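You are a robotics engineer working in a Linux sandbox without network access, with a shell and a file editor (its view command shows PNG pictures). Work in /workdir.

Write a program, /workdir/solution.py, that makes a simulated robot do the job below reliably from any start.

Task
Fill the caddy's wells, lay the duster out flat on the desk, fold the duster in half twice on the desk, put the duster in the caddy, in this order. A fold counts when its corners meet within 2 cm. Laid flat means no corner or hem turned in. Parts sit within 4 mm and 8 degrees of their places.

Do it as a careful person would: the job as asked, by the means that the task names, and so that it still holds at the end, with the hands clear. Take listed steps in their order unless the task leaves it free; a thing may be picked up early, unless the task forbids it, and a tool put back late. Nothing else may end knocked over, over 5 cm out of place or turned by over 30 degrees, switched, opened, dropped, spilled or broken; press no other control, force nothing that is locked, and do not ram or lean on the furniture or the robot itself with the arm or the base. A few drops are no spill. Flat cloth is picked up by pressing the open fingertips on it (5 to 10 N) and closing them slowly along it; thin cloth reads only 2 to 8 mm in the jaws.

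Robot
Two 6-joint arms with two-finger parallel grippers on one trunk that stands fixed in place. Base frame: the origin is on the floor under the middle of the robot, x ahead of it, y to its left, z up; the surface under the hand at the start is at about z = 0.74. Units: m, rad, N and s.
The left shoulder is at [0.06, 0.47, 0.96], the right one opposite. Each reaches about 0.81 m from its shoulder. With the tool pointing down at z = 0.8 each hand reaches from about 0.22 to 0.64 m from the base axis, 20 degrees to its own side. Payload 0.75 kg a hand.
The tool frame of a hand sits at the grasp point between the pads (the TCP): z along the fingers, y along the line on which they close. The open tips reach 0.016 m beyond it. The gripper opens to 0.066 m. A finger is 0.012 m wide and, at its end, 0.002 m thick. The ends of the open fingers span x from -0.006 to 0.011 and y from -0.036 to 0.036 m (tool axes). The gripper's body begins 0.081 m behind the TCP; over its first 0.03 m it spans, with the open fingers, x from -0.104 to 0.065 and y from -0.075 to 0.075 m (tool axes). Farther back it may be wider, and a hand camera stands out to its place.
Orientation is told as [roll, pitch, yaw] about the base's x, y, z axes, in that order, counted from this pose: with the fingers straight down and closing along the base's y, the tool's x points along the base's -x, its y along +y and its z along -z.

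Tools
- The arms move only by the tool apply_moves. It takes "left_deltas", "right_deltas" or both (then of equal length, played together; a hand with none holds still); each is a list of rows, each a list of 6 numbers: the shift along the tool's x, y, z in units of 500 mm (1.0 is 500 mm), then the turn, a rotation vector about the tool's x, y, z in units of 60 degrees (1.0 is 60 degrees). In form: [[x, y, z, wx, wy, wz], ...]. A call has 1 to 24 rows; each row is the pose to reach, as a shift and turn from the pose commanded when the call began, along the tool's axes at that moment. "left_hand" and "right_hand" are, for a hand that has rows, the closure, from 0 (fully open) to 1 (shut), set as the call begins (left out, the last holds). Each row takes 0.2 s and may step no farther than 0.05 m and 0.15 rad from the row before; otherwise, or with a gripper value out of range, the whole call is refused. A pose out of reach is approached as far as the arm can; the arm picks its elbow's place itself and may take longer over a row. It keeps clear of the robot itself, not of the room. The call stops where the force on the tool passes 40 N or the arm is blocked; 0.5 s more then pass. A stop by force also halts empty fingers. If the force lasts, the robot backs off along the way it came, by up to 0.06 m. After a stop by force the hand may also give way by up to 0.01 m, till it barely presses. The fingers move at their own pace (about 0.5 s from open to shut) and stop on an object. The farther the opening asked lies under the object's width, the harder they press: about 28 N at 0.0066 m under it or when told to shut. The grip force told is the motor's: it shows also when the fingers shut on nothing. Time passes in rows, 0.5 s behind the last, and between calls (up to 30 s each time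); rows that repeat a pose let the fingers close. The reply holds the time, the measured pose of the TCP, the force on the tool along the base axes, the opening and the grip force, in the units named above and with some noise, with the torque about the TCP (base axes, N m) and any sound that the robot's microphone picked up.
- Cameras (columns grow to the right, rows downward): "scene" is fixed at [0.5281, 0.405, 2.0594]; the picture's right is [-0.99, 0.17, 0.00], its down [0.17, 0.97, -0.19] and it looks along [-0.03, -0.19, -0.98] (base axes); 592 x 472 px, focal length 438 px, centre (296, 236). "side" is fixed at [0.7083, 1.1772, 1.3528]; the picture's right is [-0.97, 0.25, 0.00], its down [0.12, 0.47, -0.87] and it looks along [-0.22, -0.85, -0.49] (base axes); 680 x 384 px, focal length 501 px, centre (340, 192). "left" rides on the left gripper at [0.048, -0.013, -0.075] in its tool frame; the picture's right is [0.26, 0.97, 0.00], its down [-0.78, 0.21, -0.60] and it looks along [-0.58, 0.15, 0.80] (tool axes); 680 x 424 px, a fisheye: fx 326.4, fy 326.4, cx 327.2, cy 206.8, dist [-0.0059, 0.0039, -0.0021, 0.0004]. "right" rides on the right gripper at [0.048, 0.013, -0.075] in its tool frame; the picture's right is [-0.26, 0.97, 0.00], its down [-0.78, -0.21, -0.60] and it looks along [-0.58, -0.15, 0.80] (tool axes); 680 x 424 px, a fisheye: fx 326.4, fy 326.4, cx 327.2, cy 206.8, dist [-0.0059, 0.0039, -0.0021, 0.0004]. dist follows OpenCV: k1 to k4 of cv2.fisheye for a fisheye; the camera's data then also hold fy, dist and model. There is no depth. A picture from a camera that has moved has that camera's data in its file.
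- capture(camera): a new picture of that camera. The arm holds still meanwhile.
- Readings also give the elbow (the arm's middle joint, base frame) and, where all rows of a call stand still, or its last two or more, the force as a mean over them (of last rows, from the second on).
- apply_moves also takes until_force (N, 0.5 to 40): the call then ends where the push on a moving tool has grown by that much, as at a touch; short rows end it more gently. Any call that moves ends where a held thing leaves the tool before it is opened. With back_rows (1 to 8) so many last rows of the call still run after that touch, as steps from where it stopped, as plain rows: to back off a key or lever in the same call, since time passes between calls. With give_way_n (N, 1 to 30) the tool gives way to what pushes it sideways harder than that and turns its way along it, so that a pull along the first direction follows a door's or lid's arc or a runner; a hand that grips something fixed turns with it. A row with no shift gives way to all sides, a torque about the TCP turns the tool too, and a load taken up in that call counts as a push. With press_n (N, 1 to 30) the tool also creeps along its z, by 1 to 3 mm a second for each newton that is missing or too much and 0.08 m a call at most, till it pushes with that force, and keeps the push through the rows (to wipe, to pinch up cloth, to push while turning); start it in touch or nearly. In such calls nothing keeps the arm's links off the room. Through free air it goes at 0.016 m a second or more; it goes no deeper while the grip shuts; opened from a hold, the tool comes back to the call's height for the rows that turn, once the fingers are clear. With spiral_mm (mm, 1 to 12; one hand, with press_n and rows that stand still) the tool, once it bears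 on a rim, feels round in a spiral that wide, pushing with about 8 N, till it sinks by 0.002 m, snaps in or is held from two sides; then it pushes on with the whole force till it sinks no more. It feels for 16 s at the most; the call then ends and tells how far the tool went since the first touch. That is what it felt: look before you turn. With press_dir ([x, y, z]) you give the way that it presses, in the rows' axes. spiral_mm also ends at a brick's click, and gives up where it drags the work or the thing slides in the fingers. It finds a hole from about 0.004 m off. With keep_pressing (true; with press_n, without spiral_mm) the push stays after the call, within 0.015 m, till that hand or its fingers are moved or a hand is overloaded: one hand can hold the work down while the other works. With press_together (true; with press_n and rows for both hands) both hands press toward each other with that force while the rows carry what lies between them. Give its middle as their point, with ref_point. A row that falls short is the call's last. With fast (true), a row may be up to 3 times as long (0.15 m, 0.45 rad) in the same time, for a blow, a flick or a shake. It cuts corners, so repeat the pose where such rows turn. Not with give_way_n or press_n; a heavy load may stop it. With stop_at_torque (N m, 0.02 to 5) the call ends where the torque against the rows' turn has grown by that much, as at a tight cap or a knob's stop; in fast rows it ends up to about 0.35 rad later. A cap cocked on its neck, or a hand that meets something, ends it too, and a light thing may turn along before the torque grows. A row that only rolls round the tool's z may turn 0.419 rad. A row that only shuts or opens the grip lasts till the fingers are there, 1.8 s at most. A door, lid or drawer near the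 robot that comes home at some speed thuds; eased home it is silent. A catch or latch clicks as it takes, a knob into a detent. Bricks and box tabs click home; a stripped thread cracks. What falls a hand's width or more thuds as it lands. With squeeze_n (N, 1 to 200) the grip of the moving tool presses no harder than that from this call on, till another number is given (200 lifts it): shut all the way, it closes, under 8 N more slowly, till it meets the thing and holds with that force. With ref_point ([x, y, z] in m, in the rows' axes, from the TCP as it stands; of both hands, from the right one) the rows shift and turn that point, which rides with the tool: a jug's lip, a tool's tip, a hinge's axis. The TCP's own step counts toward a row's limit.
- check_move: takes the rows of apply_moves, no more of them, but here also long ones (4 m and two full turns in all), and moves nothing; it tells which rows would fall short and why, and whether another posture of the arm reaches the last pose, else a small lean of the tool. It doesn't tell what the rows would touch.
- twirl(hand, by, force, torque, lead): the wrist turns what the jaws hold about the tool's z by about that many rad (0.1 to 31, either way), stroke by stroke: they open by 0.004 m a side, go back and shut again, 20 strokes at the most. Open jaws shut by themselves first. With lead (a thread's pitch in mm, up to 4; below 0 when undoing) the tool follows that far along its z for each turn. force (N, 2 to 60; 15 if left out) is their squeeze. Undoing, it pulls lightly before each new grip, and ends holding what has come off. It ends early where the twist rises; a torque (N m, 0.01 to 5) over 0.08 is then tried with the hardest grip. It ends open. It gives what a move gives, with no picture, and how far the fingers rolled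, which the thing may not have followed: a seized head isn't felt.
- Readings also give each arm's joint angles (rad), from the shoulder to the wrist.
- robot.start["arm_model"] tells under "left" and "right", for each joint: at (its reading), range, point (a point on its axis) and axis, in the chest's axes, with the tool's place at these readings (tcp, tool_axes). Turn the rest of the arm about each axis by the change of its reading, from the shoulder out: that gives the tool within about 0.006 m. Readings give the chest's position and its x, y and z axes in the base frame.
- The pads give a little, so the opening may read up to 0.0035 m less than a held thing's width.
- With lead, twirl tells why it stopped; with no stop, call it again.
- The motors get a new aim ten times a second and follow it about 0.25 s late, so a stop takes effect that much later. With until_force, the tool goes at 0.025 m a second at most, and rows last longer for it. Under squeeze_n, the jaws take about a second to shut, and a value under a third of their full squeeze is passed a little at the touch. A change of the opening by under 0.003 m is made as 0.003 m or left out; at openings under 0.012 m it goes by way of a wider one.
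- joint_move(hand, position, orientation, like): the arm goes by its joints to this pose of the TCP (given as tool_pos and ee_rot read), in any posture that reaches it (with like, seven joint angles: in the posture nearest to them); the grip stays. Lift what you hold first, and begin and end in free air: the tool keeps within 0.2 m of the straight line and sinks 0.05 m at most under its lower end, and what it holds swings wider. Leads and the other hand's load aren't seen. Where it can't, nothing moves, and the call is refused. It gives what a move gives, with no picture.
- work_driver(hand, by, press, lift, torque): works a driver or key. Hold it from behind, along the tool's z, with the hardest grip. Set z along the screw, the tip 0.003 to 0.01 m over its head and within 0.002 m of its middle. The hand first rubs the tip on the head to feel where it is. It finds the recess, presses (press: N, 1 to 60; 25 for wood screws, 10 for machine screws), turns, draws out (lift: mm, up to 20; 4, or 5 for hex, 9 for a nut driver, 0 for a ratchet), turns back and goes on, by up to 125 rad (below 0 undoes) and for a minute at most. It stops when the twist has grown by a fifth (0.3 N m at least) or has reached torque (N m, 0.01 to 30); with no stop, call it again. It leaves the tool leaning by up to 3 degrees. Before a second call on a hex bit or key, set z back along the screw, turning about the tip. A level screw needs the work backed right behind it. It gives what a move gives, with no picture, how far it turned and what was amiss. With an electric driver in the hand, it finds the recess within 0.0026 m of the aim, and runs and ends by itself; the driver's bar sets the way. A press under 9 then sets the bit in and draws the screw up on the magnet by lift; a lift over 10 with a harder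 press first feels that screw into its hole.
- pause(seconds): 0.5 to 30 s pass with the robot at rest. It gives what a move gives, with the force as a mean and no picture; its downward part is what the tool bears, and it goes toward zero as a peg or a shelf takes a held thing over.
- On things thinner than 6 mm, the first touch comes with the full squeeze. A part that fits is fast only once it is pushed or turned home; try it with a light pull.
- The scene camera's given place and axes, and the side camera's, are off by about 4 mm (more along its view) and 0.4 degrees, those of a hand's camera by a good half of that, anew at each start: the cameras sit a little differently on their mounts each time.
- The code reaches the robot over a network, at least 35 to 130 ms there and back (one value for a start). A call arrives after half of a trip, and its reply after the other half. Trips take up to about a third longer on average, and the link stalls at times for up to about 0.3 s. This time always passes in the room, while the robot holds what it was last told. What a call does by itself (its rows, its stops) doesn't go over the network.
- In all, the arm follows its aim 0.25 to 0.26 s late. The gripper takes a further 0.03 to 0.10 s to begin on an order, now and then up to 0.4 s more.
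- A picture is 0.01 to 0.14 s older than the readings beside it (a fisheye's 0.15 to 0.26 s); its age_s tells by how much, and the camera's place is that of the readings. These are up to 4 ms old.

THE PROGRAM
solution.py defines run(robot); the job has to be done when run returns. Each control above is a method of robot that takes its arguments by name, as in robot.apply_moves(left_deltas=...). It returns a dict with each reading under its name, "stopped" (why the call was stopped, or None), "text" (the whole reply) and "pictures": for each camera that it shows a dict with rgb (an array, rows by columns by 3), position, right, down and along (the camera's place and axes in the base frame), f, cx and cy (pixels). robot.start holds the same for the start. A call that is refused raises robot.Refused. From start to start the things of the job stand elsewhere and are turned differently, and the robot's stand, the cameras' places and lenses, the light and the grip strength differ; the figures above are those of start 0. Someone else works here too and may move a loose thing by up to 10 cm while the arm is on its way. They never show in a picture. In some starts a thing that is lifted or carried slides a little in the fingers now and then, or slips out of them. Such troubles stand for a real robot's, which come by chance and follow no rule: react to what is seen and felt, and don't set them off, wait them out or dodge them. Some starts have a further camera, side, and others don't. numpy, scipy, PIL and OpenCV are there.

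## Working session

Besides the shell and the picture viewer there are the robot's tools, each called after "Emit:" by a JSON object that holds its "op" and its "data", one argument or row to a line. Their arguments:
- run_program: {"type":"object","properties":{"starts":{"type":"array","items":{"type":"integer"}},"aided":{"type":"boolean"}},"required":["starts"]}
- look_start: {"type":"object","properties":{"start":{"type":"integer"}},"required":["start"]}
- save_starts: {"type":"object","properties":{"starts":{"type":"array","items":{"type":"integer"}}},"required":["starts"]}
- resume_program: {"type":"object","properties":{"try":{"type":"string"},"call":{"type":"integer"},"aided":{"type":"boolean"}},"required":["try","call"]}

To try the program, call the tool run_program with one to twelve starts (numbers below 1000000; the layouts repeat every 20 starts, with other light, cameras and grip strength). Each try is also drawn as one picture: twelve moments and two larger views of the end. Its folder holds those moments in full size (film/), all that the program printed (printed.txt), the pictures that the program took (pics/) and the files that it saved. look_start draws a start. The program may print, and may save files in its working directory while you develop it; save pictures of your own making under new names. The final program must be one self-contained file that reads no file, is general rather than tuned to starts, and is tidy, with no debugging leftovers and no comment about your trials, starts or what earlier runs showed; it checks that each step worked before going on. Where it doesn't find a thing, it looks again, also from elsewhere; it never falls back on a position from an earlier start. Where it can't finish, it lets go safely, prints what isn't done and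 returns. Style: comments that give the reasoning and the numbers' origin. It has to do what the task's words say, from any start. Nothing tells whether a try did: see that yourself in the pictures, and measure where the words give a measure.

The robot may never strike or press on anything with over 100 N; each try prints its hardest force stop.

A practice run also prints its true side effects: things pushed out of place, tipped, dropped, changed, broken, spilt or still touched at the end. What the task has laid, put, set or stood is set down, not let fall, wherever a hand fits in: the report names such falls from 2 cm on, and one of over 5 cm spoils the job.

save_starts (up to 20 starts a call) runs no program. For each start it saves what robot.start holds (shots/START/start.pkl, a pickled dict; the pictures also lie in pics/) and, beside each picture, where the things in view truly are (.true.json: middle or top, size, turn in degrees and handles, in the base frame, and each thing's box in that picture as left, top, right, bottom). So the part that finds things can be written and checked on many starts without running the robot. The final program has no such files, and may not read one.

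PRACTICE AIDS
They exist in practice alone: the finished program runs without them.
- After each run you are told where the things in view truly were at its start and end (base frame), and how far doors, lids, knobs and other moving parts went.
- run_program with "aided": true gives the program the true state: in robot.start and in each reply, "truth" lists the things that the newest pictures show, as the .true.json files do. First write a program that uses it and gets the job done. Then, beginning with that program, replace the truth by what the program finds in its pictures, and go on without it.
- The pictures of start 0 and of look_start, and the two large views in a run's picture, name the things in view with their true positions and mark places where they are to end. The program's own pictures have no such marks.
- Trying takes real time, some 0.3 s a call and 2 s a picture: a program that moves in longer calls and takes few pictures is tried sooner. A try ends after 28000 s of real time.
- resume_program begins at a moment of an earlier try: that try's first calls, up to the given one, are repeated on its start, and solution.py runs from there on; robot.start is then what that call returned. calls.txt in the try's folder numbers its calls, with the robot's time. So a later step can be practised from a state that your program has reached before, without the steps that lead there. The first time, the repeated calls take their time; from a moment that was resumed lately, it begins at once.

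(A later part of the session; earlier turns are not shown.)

View /workdir/dev/a.png

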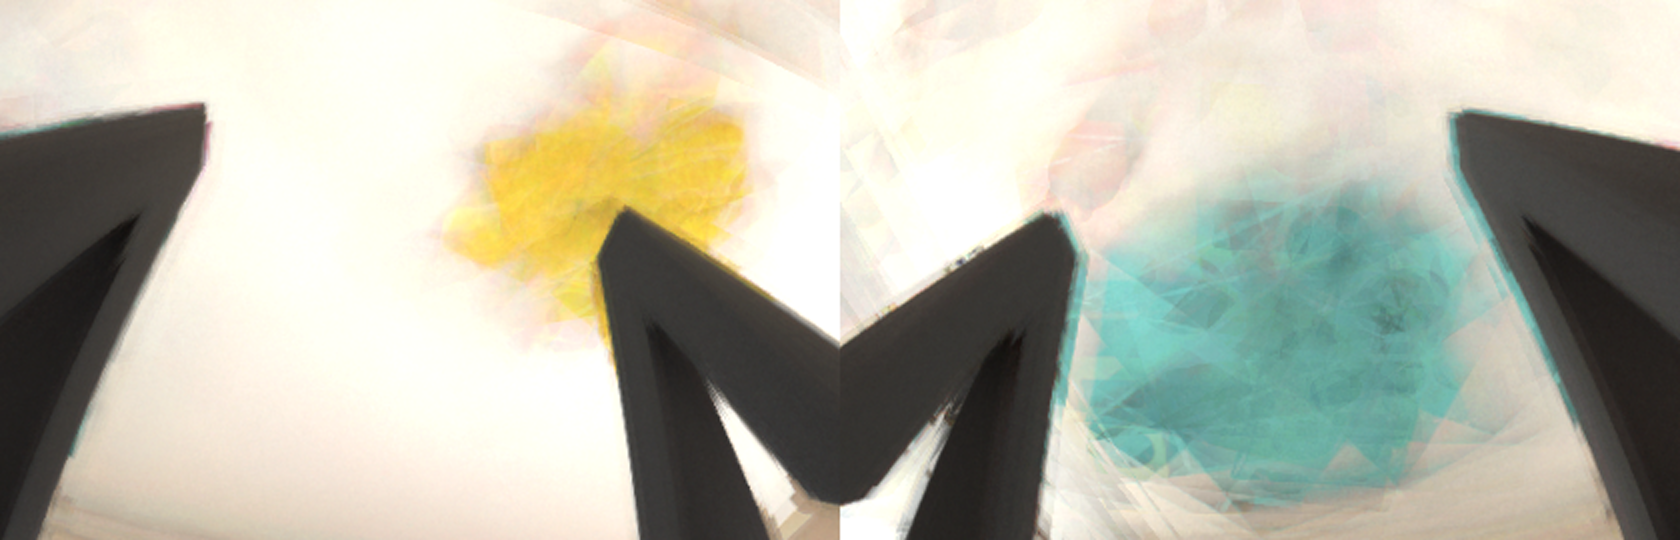

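```bash
cd /workdir; ls; ls dev src runs; cat src/00_head.py src/10_geometry.py src/20_arms.py
```

```text
dev
pics
runs
shots
solution.py
src
start0
dev:
V1.pkl
a.png
b.png
build.py
cloth_lib.py
exp1.py
exp2.py
exp3.py
fit0.py
fit1.py
fit2.py
kin0.py
logger.py
mont.py
probe_lib.py
sol.py
t_scene.py
truth.py
vis0.py

runs:
002_start1
003_start1
004_start0
004_start17
004_start6
004_start9

src:
00_head.py
10_geometry.py
20_arms.py
30_camera.py
40_survey.py
50_worker.py
"""Fill the caddy's wells, spread the duster, fold it twice and lay it in the caddy."""
import itertools

import cv2
import numpy as np
from scipy.spatial.transform import Rotation

# ---------------------------------------------------------------------------------------------
# Geometry. Poses are 4 x 4 matrices, lengths are in m, angles in rad.
# ---------------------------------------------------------------------------------------------
UP = np.array([0.0, 0.0, 1.0])
DOWN_AXES = np.diag([-1.0, 1.0, -1.0])      # the tool's axes at roll = pitch = yaw = 0
DESK_Z = 0.74


class Trouble(Exception):
    """A step can't be done; the text tells which."""


def turn(vector):
    return cv2.Rodrigues(np.asarray(vector, float))[0]


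def turn_vector(matrix):
    return Rotation.from_matrix(matrix).as_rotvec()


def about_z(angle):
    c, s = np.cos(angle), np.sin(angle)
    return np.array([[c, -s, 0], [s, c, 0], [0, 0, 1]])


def about_y(angle):
    c, s = np.cos(angle), np.sin(angle)
    return np.array([[c, 0, s], [0, 1, 0], [-s, 0, c]])


def pose(position, axes=np.eye(3)):
    matrix = np.eye(4)
    matrix[:3, :3], matrix[:3, 3] = axes, position
    return matrix


def nudge(six):
    """The pose of a small shift and rotation vector."""
    return pose(six[:3], turn(six[3:]))


def on_desk(place):
    """The pose of a thing that stands on the desk at (x, y, yaw)."""
    return pose([place[0], place[1], DESK_Z], about_z(place[2]))


def inverse(matrix):
    return pose(-matrix[:3, :3].T @ matrix[:3, 3], matrix[:3, :3].T)


def carry(matrix, points):
    return np.asarray(points, float) @ matrix[:3, :3].T + matrix[:3, 3]


def shifted(matrix, shift):
    return pose(matrix[:3, 3] + shift, matrix[:3, :3])


def tool_axes(yaw, lean=0.0):
    """Fingers down, leaning their tips toward the heading yaw; they close across that heading."""
    return about_z(yaw) @ about_y(-lean) @ DOWN_AXES


def wrap(angle):
    return (angle + np.pi) % (2 * np.pi) - np.pi


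def heading(vector):
    return np.arctan2(vector[1], vector[0])


def toward(angle):
    return np.array([np.cos(angle), np.sin(angle)])


def norm(vector):
    return np.linalg.norm(vector, axis=-1)


def unit(vector):
    return vector / (norm(vector)[..., None] + 1e-12)


def gap(a, b):
    """The distance and the angle between two poses."""
    cosine = (np.trace(a[:3, :3].T @ b[:3, :3]) - 1) / 2
    return norm(a[:3, 3] - b[:3, 3]), np.arccos(np.clip(cosine, -1, 1))


def between(a, b, part):
    spin = turn_vector(b[:3, :3] @ a[:3, :3].T)
    return pose(a[:3, 3] + part * (b[:3, 3] - a[:3, 3]), turn(part * spin) @ a[:3, :3])


def line(a, b, step=0.03, count=None):
    """The poses of a straight move from a (left out) to b."""
    distance, angle = gap(a, b)
    count = count or max(1, int(np.ceil(max(distance / step, angle / 0.11))))
    return [between(a, b, k / count) for k in range(1, count + 1)]


# ---------------------------------------------------------------------------------------------
# The arms. The links' lengths and the joints' ranges are those of robot.start["arm_model"].
# ---------------------------------------------------------------------------------------------
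UPPER_ARM, UPPER_ARM_KINK, FOREARM, HAND_LENGTH = 0.3059, 0.1965, 0.3, 0.2
JOINT_LOW = np.array([-3.0, -1.75, 0.33, -2.95, -1.75, -2.95])   # the elbow stays a little bent
JOINT_HIGH = np.array([3.0, 1.17, 3.0, 2.95, 2.1, 2.95])
FULL_OPENING = 0.066
TIP_LENGTH = 0.016                          # from the TCP to the fingers' ends


class Arm:
    """One arm. Its joint angles are counted as the right arm's; the left one is its mirror."""

    def __init__(self, name):
        self.name = name
        self.side = 1 if name == "left" else -1
        self.signs = np.array([-self.side, 1, 1, -self.side, 1, -self.side])
        self.shoulder = np.array([0.06, 0.47 * self.side, 0.96])
        self.offsets = np.zeros(6)          # true minus read angles, found by the Survey
        self.aim = None                     # the pose that was last commanded
        self.aim_joints = None
        self.drift = np.zeros((2, 6))       # what lag() lacks, for falling and rising angles

    def note(self, reply):
        angles = np.array(reply[self.name + "_joint angles"])
        self.joints = angles[[0, 1, 3, 4, 5, 6]] * self.signs
        axes = Rotation.from_euler("xyz", reply[self.name + "_ee_rot"]).as_matrix() @ DOWN_AXES
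        self.read = pose(reply[self.name + "_tool_pos"], axes)
        self.width = reply[self.name + "_width"]
        self.force = np.array(reply[self.name + "_force"])

    def links(self, joints):
        """The elbow's place, the wrist's place and the tool's pose."""
        base = about_z(joints[0])
        forearm = base @ about_y(joints[1] + joints[2])
        axes = forearm @ about_z(joints[3]) @ about_y(joints[4]) @ about_z(joints[5])
        elbow = self.shoulder + UPPER_ARM * (base @ about_y(joints[1] + UPPER_ARM_KINK))[:, 2]
        wrist = elbow + FOREARM * forearm[:, 2]
        return elbow, wrist, pose(wrist + HAND_LENGTH * axes[:, 2], axes)

    def forward(self, joints):
        return self.links(joints)[2]

    def solve(self, target):
        """The true joint angles for a tool pose (elbow up, wrist bent down), or None."""
        reach = target[:3, 3] - HAND_LENGTH * target[:3, 2] - self.shoulder
        cosine = (reach @ reach - UPPER_ARM ** 2 - FOREARM ** 2) / (2 * UPPER_ARM * FOREARM)
        if abs(cosine) > 1:
            return None
        bend = np.arccos(cosine)
        rise = np.arctan2(norm(reach[:2]), reach[2]) - np.arctan2(
            FOREARM * np.sin(bend), UPPER_ARM + FOREARM * cosine)
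        wrist = (about_z(heading(reach)) @ about_y(rise + bend)).T @ target[:3, :3]
        joints = np.array([heading(reach), rise - UPPER_ARM_KINK, bend + UPPER_ARM_KINK,
                           heading(wrist[:, 2]), np.arccos(np.clip(wrist[2, 2], -1, 1)),
                           np.arctan2(wrist[2, 1], -wrist[2, 0])])
        read = joints - self.offsets
        return joints if np.all((read > JOINT_LOW) & (read < JOINT_HIGH)) else None

    def reaches(self, *targets):
        """Whether the arm can go through these poses with a spare bend in elbow and wrist."""
        last = None
        for target in targets:
            joints = self.solve(target)
            if joints is None or joints[2] < 0.48 or joints[4] < 0.3:
                return False
            if last is not None and np.abs(joints - last)[[3, 5]].max() > 2.2:
                return False                # the wrist would have to pass its end stop
            last = joints
        return True

    def correction(self, joints, offsets):
        """What turns a pose that is read at these angles into the true one."""
        return self.forward(joints + offsets) @ inverse(self.forward(joints))

    @property
    def pose(self):
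        return self.correction(self.joints, self.offsets) @ self.read

    def lag(self, joints, way):
        """How far each joint rests from its command after turning this way (+1 or -1).

        Measured in free air: the shoulder sags and sticks the more, the farther the wrist is out.
        """
        out = norm((self.links(joints)[1] - self.shoulder)[:2])
        falling = np.array([0.002, 0.004 + 0.085 * out, 0.013, 0.002, 0.006, 0.006])
        rising = np.array([-0.002, -0.017 + 0.05 * out, -0.0045, -0.002, -0.002, -0.006])
        return np.where(way > 0, rising + self.drift[1], falling + self.drift[0])

    def commands(self, path, dead=0.0008):
        """Joint commands, a row for each true pose, that lead each joint by its friction."""
        at = self.solve(self.pose)
        at = self.joints if at is None else at - self.offsets
        command, rows = self.aim_joints, []
        self.ways = np.zeros(6)
        for target in path:
            if target is not None:
                joints = self.solve(target)
                if joints is None:
                    raise Trouble(f"the {self.name} arm can't reach {target[:3, 3].round(2)}")
                joints = joints - self.offsets
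                moves = np.abs(joints - at) > dead
                self.ways = np.where(moves, np.sign(joints - at), self.ways)
                command = np.where(moves, joints - self.lag(joints, joints - at), command)
                at = np.where(moves, joints, at)
            rows.append(command)
        self.goal_joints = at
        return rows

    def learn(self):
        """After a move in free air, take up part of what each joint has missed its goal by."""
        at = self.solve(self.pose)
        if at is not None:
            miss = np.clip(at - self.offsets - self.goal_joints, -0.008, 0.008)
            for row, way in enumerate((-1, 1)):
                self.drift[row] += np.where(self.ways == way, 0.6 * miss, 0)
            self.drift = np.clip(self.drift, -0.02, 0.02)


class Body:
    """Moves the arms to true poses."""

    def __init__(self, robot):
        self.robot = robot
        self.left, self.right = Arm("left"), Arm("right")
        self.arms = (self.left, self.right)
        self.note(robot.start)
        for arm in self.arms:
            arm.aim, arm.aim_joints = arm.read, arm.joints

    def note(self, reply):
        for arm in self.arms:
            arm.note(reply)
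        return reply["stopped"]

    def swing(self, arm, target):
        """Go by the joints, through free air. This also makes the commanded pose known anew."""
        arm.aim_joints = arm.joints
        joints = arm.commands([target], dead=-1)[0]
        aim = arm.forward(joints)
        angles = Rotation.from_matrix(aim[:3, :3] @ DOWN_AXES).as_euler("xyz")
        stopped = self.note(self.robot.joint_move(
            hand=arm.name, position=aim[:3, 3].tolist(), orientation=angles.tolist(),
            like=np.insert(joints * arm.signs, 2, 0.0).tolist()))
        arm.aim, arm.aim_joints = (arm.read, arm.joints) if stopped else (aim, joints)
        return stopped

    def follow(self, paths, openings=None, rest=0, free=False, **options):
        """Lead the hands through true poses, one a row (None: stay). Tells why it was stopped."""
        length = max(map(len, paths.values())) + rest
        joints = {arm: [arm.aim_joints] + arm.commands(path + [None] * (length - len(path)))
                  for arm, path in paths.items()}
        rows = {arm: [] for arm in paths}
        limit = 3 if options.get("fast") else 1
        for k in range(length):
            # A row may step 0.05 m and 0.15 rad; longer steps are split, for both hands alike.
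            steps = np.array([gap(arm.forward(q[k]), arm.forward(q[k + 1]))
                              for arm, q in joints.items()])
            parts = max(1, int(np.ceil((steps / [0.046, 0.138]).max() / limit)))
            for arm, q in joints.items():
                rows[arm] += [q[k] + (q[k + 1] - q[k]) * (j + 1) / parts for j in range(parts)]
        for first in range(0, len(rows[arm]), 24):
            call, aims = dict(options), {}
            for arm in paths:
                aims[arm] = [arm.forward(q) for q in rows[arm][first:first + 24]]
                steps = [inverse(arm.aim) @ aim for aim in aims[arm]]
                call[arm.name + "_deltas"] = [
                    np.r_[s[:3, 3] / 0.5, turn_vector(s[:3, :3]) / (np.pi / 3)].tolist()
                    for s in steps]
                if first == 0 and openings and arm in openings:
                    call[arm.name + "_hand"] = float(np.clip(1 - openings[arm] / FULL_OPENING, 0, 1))
            stopped = self.note(self.robot.apply_moves(**call))
            for arm in paths:
                if stopped:                 # the robot then commands the pose that it reads
                    arm.aim, arm.aim_joints = arm.read, arm.joints
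                else:
                    arm.aim, arm.aim_joints = aims[arm][-1], rows[arm][first:first + 24][-1]
            if stopped:
                return stopped
        if free:
            for arm in paths:
                arm.learn()
        return None

    def go(self, targets, step=0.03, **options):
        """Move the hands in straight lines, arriving together."""
        count = max(len(line(arm.pose, target, step)) for arm, target in targets.items())
        return self.follow({arm: line(arm.pose, target, count=count)
                            for arm, target in targets.items()}, **options)

    def settle(self, targets, within=0.001, tries=3, **options):
        """Move in free air, and correct the move until the hands are there."""
        for _ in range(tries):
            stopped = self.go(targets, rest=1, free=True, **options)
            misses = [gap(arm.pose, target) for arm, target in targets.items()]
            if stopped or all(d < within and a < 0.006 + 4 * within for d, a in misses):
                break
        return stopped

    def grip(self, openings, rows=1, **options):
        return self.follow({arm: [None] * rows for arm in openings}, openings, **options)
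```

```bash
cd /workdir; cat src/30_camera.py src/40_survey.py
```

```text
# ---------------------------------------------------------------------------------------------
# Pictures
# ---------------------------------------------------------------------------------------------
def sample(image, pixels, border=0.0, nearest=False):
    """The image's values at an array of (column, row)."""
    pixels = np.asarray(pixels, np.float32)
    grid = pixels if pixels.ndim == 3 else pixels.reshape(1, -1, 2)
    values = cv2.remap(image, grid, None, cv2.INTER_NEAREST if nearest else cv2.INTER_LINEAR,
                       borderValue=(border,) * 3)
    return values.reshape(pixels.shape[:-1] + image.shape[2:])


def disc(radius):
    return cv2.getStructuringElement(cv2.MORPH_ELLIPSE, (2 * radius + 1, 2 * radius + 1))


def blobs(mask, least=1):
    """The connected parts of a mask, the largest first."""
    count, labels, stats, _ = cv2.connectedComponentsWithStats(mask.astype(np.uint8))
    order = sorted(range(1, count), key=lambda k: -stats[k, cv2.CC_STAT_AREA])
    return [labels == k for k in order if stats[k, cv2.CC_STAT_AREA] >= least]


class Shot:
    """A picture with its camera. Colours are told relative to the white desk, which takes out
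    the camera's cast and exposure."""

    def __init__(self, data, arm=None):
        self.arm = arm
        self.joints = arm.joints if arm else None
        u, _, vt = np.linalg.svd(np.array([data["right"], data["down"], data["along"]]).T)
        self.given = pose(data["position"], u @ vt)
        self.pose = self.given              # the Survey puts the true pose here
        self.focus = np.array([data["f"], data.get("fy", data["f"])])
        self.centre = np.array([data["cx"], data["cy"]]) - 0.5
        self.bend = data["dist"] if data.get("model") == "fisheye" else None
        rgb = cv2.GaussianBlur(np.asarray(data["rgb"], np.float32), (0, 0), 0.8) + 3
        self.colour = rgb / self.desk_colour(rgb)
        red, green, blue = cv2.split(self.colour)
        self.light = green
        self.white = np.minimum(np.minimum(red, green), blue)
        self.teal_depth = green - red
        self.teal = (green - red) / (green + red)
        self.yellow = (green - blue) / (green + blue)
        # The robot is near black and without hue, as is the border of a fisheye's picture.
        most = np.maximum(np.maximum(red, green), blue)
        black = ((most < 0.42) & (most - self.white < 0.02 + 0.16 * most)).astype(np.uint8)
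        self.black = cv2.morphologyEx(black, cv2.MORPH_OPEN, disc(3 if arm else 2))
        self.hidden = cv2.dilate(self.black, disc(3 if arm else 2))

    def desk_colour(self, rgb):
        """Of all that lies where the desk is, the desk has the brightest weakest channel."""
        rows, columns = np.mgrid[0:rgb.shape[0]:4, 0:rgb.shape[1]:4]
        places = self.on_plane(np.dstack([columns, rows]), DESK_Z)
        there = (np.abs(places[..., 0] - 0.55) < 0.35) & (np.abs(places[..., 1] - 0.05) < 0.6)
        colours = rgb[::4, ::4][there] if there.sum() > 300 else rgb.reshape(-1, 3)
        weakest = colours.min(axis=1)
        return np.median(colours[weakest > 0.78 * np.percentile(weakest, 96)], axis=0)

    def lens(self, angle):
        square = angle * angle
        k = self.bend
        return 1 + square * (k[0] + square * (k[1] + square * (k[2] + square * k[3])))

    def project(self, points, camera=None):
        camera = self.pose if camera is None else camera
        seen = (points - camera[:3, 3]) @ camera[:3, :3]
        if self.bend is None:
            scale = 1 / np.maximum(seen[..., 2], 1e-3)
        else:
            radius = norm(seen[..., :2]) + 1e-12
            angle = np.arctan2(radius, seen[..., 2])
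            scale = angle * self.lens(np.minimum(angle, 1.6)) / radius
        return seen[..., :2] * scale[..., None] * self.focus + self.centre

    def rays(self, pixels):
        flat = (np.asarray(pixels, float) - self.centre) / self.focus
        radius = norm(flat)[..., None] + 1e-12
        if self.bend is None:
            angle = np.arctan(radius)
        else:
            angle = radius / self.lens(radius / self.lens(radius))
        return np.concatenate([flat / radius * np.sin(angle), np.cos(angle)], -1) @ self.pose[:3, :3].T

    def on_plane(self, pixels, z):
        rays = self.rays(pixels)
        length = (z - self.pose[2, 3]) / np.minimum(rays[..., 2], -1e-3)
        return self.pose[:3, 3] + rays * length[..., None]

    def crossings(self, image, edge, reach, least, camera=None):
        """Look across each point of an edge for the image's steepest rise along its normal.

        Gives which points found one, the pixels where, and the normals in the picture.
        """
        points, tangents, normals = edge
        pixels = self.project(points, camera)
        across = unit(self.project(points + 1e-4 * tangents, camera) - pixels)[:, ::-1] * [1, -1]
        across *= np.sign(((self.project(points + 1e-4 * normals, camera) - pixels)
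                           * across).sum(1))[:, None]
        steps = np.arange(-reach - 1.5, reach + 1.51, 0.5)
        comb = pixels[:, None] + across[:, None] * steps[None, :, None]
        profile, hidden = sample(image, comb), sample(self.hidden, comb, 1, nearest=True)
        rise = np.where(hidden[:, 4:] | hidden[:, :-4], 0, profile[:, 4:] - profile[:, :-4])
        best = np.clip(rise.argmax(1), 1, rise.shape[1] - 2)
        before, peak, after = (rise[np.arange(len(best)), best + k] for k in (-1, 0, 1))
        found = (peak > least) & (before > 0) & (after > 0) & (peak >= np.maximum(before, after))
        offset = steps[best + 2] + 0.25 * (before - after) / np.minimum(before - 2 * peak + after, -1e-9)
        return found, pixels + across * offset[:, None], across

    def shows(self, points, camera=None):
        return sample(self.hidden, self.project(points, camera), 1, nearest=True) == 0


class Plan:
    """A grid on a level plane, for seeing a picture from above. Rows run along x, columns along y."""

    def __init__(self, low, high, cell):
        self.low, self.cell = np.asarray(low, float), cell
        self.xy = np.dstack(np.meshgrid(np.arange(low[0], high[0], cell),
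                                        np.arange(low[1], high[1], cell), indexing="ij"))

    def view(self, shot, image, z, border=0.0):
        points = np.dstack([self.xy, np.full(self.xy.shape[:2], z)])
        return sample(image, shot.project(points), border)

    def place(self, column_row):
        return self.low + np.asarray(column_row, float)[..., ::-1] * self.cell

    def pixel(self, xy):
        return ((np.asarray(xy)[..., :2] - self.low) / self.cell)[..., ::-1]


# An edge is three arrays: points, tangents, and normals toward the side where the image is higher.
def straight_edge(a, b, normal, step, trim=0.0):
    a, b = np.asarray(a, float), np.asarray(b, float)
    count = max(3, int(norm(b - a) / step))
    parts = trim + (1 - 2 * trim) * (np.arange(count)[:, None] + 0.5) / count
    return a + parts * (b - a), np.tile(unit(b - a), (count, 1)), np.tile(normal, (count, 1))


def joined(edges):
    return tuple(np.vstack(part) for part in zip(*edges))


def carried(matrix, edge):
    return carry(matrix, edge[0]), edge[1] @ matrix[:3, :3].T, edge[2] @ matrix[:3, :3].T


def rectangle(centre, size):
    return np.asarray(centre) + np.array([[-1, -1], [1, -1], [1, 1], [-1, 1]]) * size / 2


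def rim(centre, size, z, step):
    """The rim of a round (size: one diameter) or square hole, with normals pointing outward."""
    if len(size) == 1:
        angles = np.linspace(0, 2 * np.pi, int(np.pi * size[0] / step), endpoint=False)
        out = np.c_[np.cos(angles), np.sin(angles), 0 * angles]
        return np.r_[centre, z] + out * size[0] / 2, np.cross(UP, out), out
    corners = np.c_[rectangle(centre, size), np.full(4, z)]
    return joined(straight_edge(a, b, np.cross(unit(b - a), UP), step, 0.08)
                  for a, b in zip(corners, np.roll(corners, -1, 0)))


def box_edges(size, eye, step, inner=False):
    """The outline of a box that stands on z = 0, seen from eye, with normals pointing inward;
    with inner, the edges between two faces that are in view instead."""
    half, edges = np.asarray(size) / 2, []
    middle = UP * half[2]
    for k, si, sj in itertools.product(range(3), (-1, 1), (-1, 1)):
        i, j = (k + 1) % 3, (k + 2) % 3
        facing = int(si * (eye - middle)[i] > half[i]) + int(sj * (eye - middle)[j] > half[j])
        if facing == (2 if inner else 1):
            out = si * np.eye(3)[i] + sj * np.eye(3)[j]
            mid, along = middle + out * half, np.eye(3)[k] * half[k]
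            normal = si * np.eye(3)[i] - sj * np.eye(3)[j] if inner else -out
            edges.append(straight_edge(mid - along, mid + along, normal, step, 0.04))
    return joined(edges) if edges else None


# ---------------------------------------------------------------------------------------------
# The survey: where the desk and the caddy are, and how the joints and the cameras are off.
# The caddy's measures were taken from close pictures; its y axis points to the row of wells.
# ---------------------------------------------------------------------------------------------
DESK_SIZE = np.array([0.70, 1.20])
CADDY_SIZE = np.array([0.25, 0.276, 0.04])
TRAY_MIDDLE, TRAY_SIZE = np.array([0.0, -0.034]), np.array([0.243, 0.202])
CADDY_FLOOR = 0.005
WELLS = {"polish bottle": ((-0.0953, 0.104), (0.0403,)), "pot brush": ((-0.0268, 0.104), (0.0523,)),
         "pumice block": ((0.0407, 0.104), (0.029, 0.049)),
         "dry sponge": ((0.1002, 0.104), (0.033, 0.058))}
STAND_FRONT, STAND_TOP = 0.19, 0.92         # the slab that the arms are bolted to
CADDY_RIMS = joined([rim(middle, size, CADDY_SIZE[2], 0.004) for middle, size in WELLS.values()]
                    + [rim(TRAY_MIDDLE, TRAY_SIZE, CADDY_SIZE[2], 0.008)])
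DESK_CORNERS = np.c_[rectangle((0, 0), DESK_SIZE), np.zeros(4)]
DESK_RIM = joined(straight_edge(DESK_CORNERS[a], DESK_CORNERS[b], normal, 0.02, 0.03)
                  for a, b, normal in ((0, 3, (1, 0, 0)), (3, 2, (0, -1, 0))))


class Survey:
    """A Kalman filter over edges seen in all cameras.

    The readings are off by a few degrees, but nearly all of that is a fixed offset in each joint.
    What is left (play in the gears: about 0.8 mm and 0.25 degrees) is fitted anew for each picture.
    """
    PARTS = {"left": slice(0, 12), "right": slice(12, 24), "scene": slice(24, 30),
             "caddy": slice(30, 33), "desk": slice(33, 36), "play": slice(36, 42)}

    def __init__(self, body):
        self.body = body
        hand = [0.04, 0.04, 0.04, 0.06, 0.06, 0.06, 0.0025, 0.0025, 0.004] + [0.004] * 3
        spread = np.r_[hand, hand, 0.004, 0.004, 0.008, [0.007] * 3,
                       0.02, 0.02, 0.1, 0.02, 0.02, 0.01, np.ones(6)]
        self.state, self.doubt = np.zeros(42), np.diag(spread ** 2)
        self.mounts = {arm: inverse(arm.read) @ Shot(body.robot.start["pictures"][arm.name]).given
                       for arm in body.arms}
        for arm in body.arms:
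            # The task says that the fingertips lie only some millimetres from where they are read.
            joints = arm.solve(pose([0.42, 0.2 * arm.side, 0.85], tool_axes(0)))
            slope = np.zeros((3, 42))
            for k, step in enumerate(np.eye(6) * 1e-4):
                moved = arm.forward(joints + step) - arm.forward(joints)
                slope[:, self.PARTS[arm.name].start + k] = moved[:3, 3] / 1e-4
            self.doubt = np.linalg.inv(np.linalg.inv(self.doubt) + slope.T @ slope / 0.008 ** 2)

    @property
    def caddy(self):
        return self.state[self.PARTS["caddy"]].copy()

    @property
    def desk(self):
        return self.state[self.PARTS["desk"]].copy()

    def reset(self, part, value, spread):
        where = self.PARTS[part]
        self.state[where] = value
        self.doubt[where, :] = self.doubt[:, where] = 0
        self.doubt[where, where] = np.diag(np.square(spread))

    def loosen(self, by):
        """The caddy may have been shifted by about so much."""
        where = self.PARTS["caddy"]
        self.doubt[where, where] += np.diag(np.square([by, by, 5 * by]))

    def camera(self, shot, state):
        if shot.arm is None:
            return shot.given @ nudge(state[self.PARTS["scene"]])
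        mine = state[self.PARTS[shot.arm.name]]
        return (shot.arm.correction(shot.joints, mine[:6]) @ shot.given @ nudge(mine[6:])
                @ nudge(state[self.PARTS["play"]]))

    def hand(self, shot):
        """The tool's true pose when a hand's picture was taken."""
        return shot.pose @ inverse(self.mount(shot.arm))

    def mount(self, arm):
        """The true pose of a hand's camera in the tool's frame."""
        return self.mounts[arm] @ nudge(self.state[self.PARTS[arm.name]][6:])

    def shoot(self, arm=None):
        name = arm.name if arm else "scene"
        shot = Shot(self.body.robot.capture(camera=name)["pictures"][name], arm)
        self.reset("play", 0, [0.0008] * 3 + [0.004] * 3)
        shot.pose = self.camera(shot, self.state)
        return shot

    def sightings(self, shot, state, reach, with_caddy):
        """Edge points found in a picture: (part, points in its frame, pixels, normals), and the
        share of the caddy's outline in view that was found."""
        camera, found, share = self.camera(shot, state), [], 0.0
        caddy, desk = on_desk(state[self.PARTS["caddy"]]), on_desk(state[self.PARTS["desk"]])
        searches = [("desk", desk, DESK_RIM, shot.white, 0.1, reach)]
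        if with_caddy:
            outline = box_edges(CADDY_SIZE, carry(inverse(caddy), camera[:3, 3]), 0.007)
            # A ratio of colours finds the outline from afar; a difference isn't biased by blur.
            image, least = (shot.teal, 0.035) if reach > 3 else (shot.teal_depth, 0.02)
            searches.append(("caddy", caddy, outline, image, least, reach))
            if reach <= 6:                  # these edges lie close to others
                searches.append(("caddy", caddy, CADDY_RIMS, shot.light, 0.03, min(reach, 3)))
        for part, frame, edge, image, least, span in searches:
            world = carried(frame, edge)
            good, pixels, across = shot.crossings(image, world, span, least, camera)
            if part == "desk":              # the stand can hide the desk's edge and pass for it
                rise = (STAND_TOP - DESK_Z) / max(camera[2, 3] - DESK_Z, STAND_TOP - DESK_Z)
                good &= world[0][:, 0] + rise * (camera[0, 3] - world[0][:, 0]) > STAND_FRONT + 0.02
                good &= sample(shot.white, pixels + 3 * across) > 0.6
            elif image is not shot.light:
                good &= sample(shot.teal, pixels + 3 * across) > 0.12
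                share = good.sum() / max(shot.shows(world[0], camera).sum(), 12)
            else:
                good &= sample(shot.teal, pixels - 2 * across) > 0.12
                good &= sample(shot.teal, pixels + 2 * across) > 0.12
            found.append((part, edge[0][good], pixels[good], across[good]))
        return found, share

    def misfit(self, shot, state, found):
        camera = self.camera(shot, state)
        return np.concatenate([
            ((shot.project(carry(on_desk(state[self.PARTS[part]]), points), camera) - pixels)
             * across).sum(1) for part, points, pixels, across in found])

    def fit(self, shot, reach, with_caddy=True):
        """Fit the state to a picture, looking for edges up to reach pixels away.

        Tells whether it fitted; if not, the state is left as it was.
        """
        names = [shot.arm.name, "play"] if shot.arm else ["scene"]
        free = np.r_[tuple(self.PARTS[name] for name in names + ["caddy", "desk"])]
        known, state = np.linalg.inv(self.doubt), self.state.copy()
        spans = [span for span in (45, 30, 20, 12, 6, 4, 3, 2) if span <= reach]
        for span in spans[:1] + spans:
            found, share = self.sightings(shot, state, span, with_caddy)
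            misfit = self.misfit(shot, state, found)
            if len(misfit) < 12:
                return False
            slope = np.zeros((len(misfit), len(state)))
            for k in free:
                moved = state.copy()
                moved[k] += 1e-5
                slope[:, k] = (self.misfit(shot, moved, found) - misfit) / 1e-5
            step = np.zeros(len(state))
            for _ in range(4):
                # Strays count little. Neighbours share their errors, so each counts as 1.5 px off.
                weight = 1 / (1 + ((misfit + slope @ step) / (span / 4)) ** 2) / 1.5 ** 2
                total = known + slope.T @ (slope * weight[:, None])
                step = -np.linalg.solve(total, slope.T @ (weight * misfit) + known @ (state - self.state))
            state += step
        change = state - self.state
        shot.share, shot.surprise = share, change @ known @ change
        if (with_caddy and share < 0.55) or shot.surprise > 60:
            return False
        self.state, self.doubt = state, np.linalg.inv(total)
        shot.pose = self.camera(shot, state)
        for arm in self.body.arms:
            arm.offsets = state[self.PARTS[arm.name]][:6].copy()
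        return True

    def find_desk(self, shot):
        """The desk's edge nearest to the robot and its two ends, as steps in brightness."""
        plan = Plan((0.08, -0.9), (0.9, 1.1), 0.004)
        white = np.minimum(plan.view(shot, shot.white, DESK_Z, np.nan), 0.8)
        x, y = plan.xy[:, 0, 0], plan.xy[0, :, 1]
        rise = np.nan_to_num(white[2:] - white[:-2])[:, np.abs(y - 0.1) < 0.4].mean(1)
        front = x[1 + rise[x[1:-1] < 0.45].argmax()]
        rise = np.nan_to_num(white[:, 2:] - white[:, :-2])[np.abs(x - front - 0.3) < 0.27].mean(0)
        length = int(round(DESK_SIZE[1] / plan.cell))
        right = y[1 + (rise[:-length] - rise[length:]).argmax()]
        self.reset("desk", [front + DESK_SIZE[0] / 2, right + DESK_SIZE[1] / 2, 0], [0.03, 0.03, 0.01])

    def find_caddy(self, shot):
        """The large teal patch; of its four sides, the wells' one has the dark spots."""
        plan = Plan((0.1, -0.85), (1.05, 0.8), 0.003)
        teal = plan.view(shot, shot.teal, DESK_Z + CADDY_SIZE[2] / 2) > 0.14
        teal = cv2.morphologyEx(teal.astype(np.uint8), cv2.MORPH_OPEN, disc(2))
        patches = blobs(teal, 0.5 * CADDY_SIZE[0] * CADDY_SIZE[1] / plan.cell ** 2)
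        if not patches:
            return False
        corners = cv2.boxPoints(cv2.minAreaRect(plan.xy[patches[0]].astype(np.float32)))
        spots = np.array([[*middle, CADDY_SIZE[2]] for middle, _ in WELLS.values()])
        light = cv2.GaussianBlur(shot.light, (0, 0), 1.5)
        places = [np.r_[corners.mean(0), heading(corners[1] - corners[0]) + k * np.pi / 2]
                  for k in range(4)]
        best = min(places, key=lambda place: sample(
            light, shot.project(carry(on_desk(place), spots))).sum())
        self.reset("caddy", best, [0.02, 0.02, 0.1])
        return self.fit(shot, 12)
```

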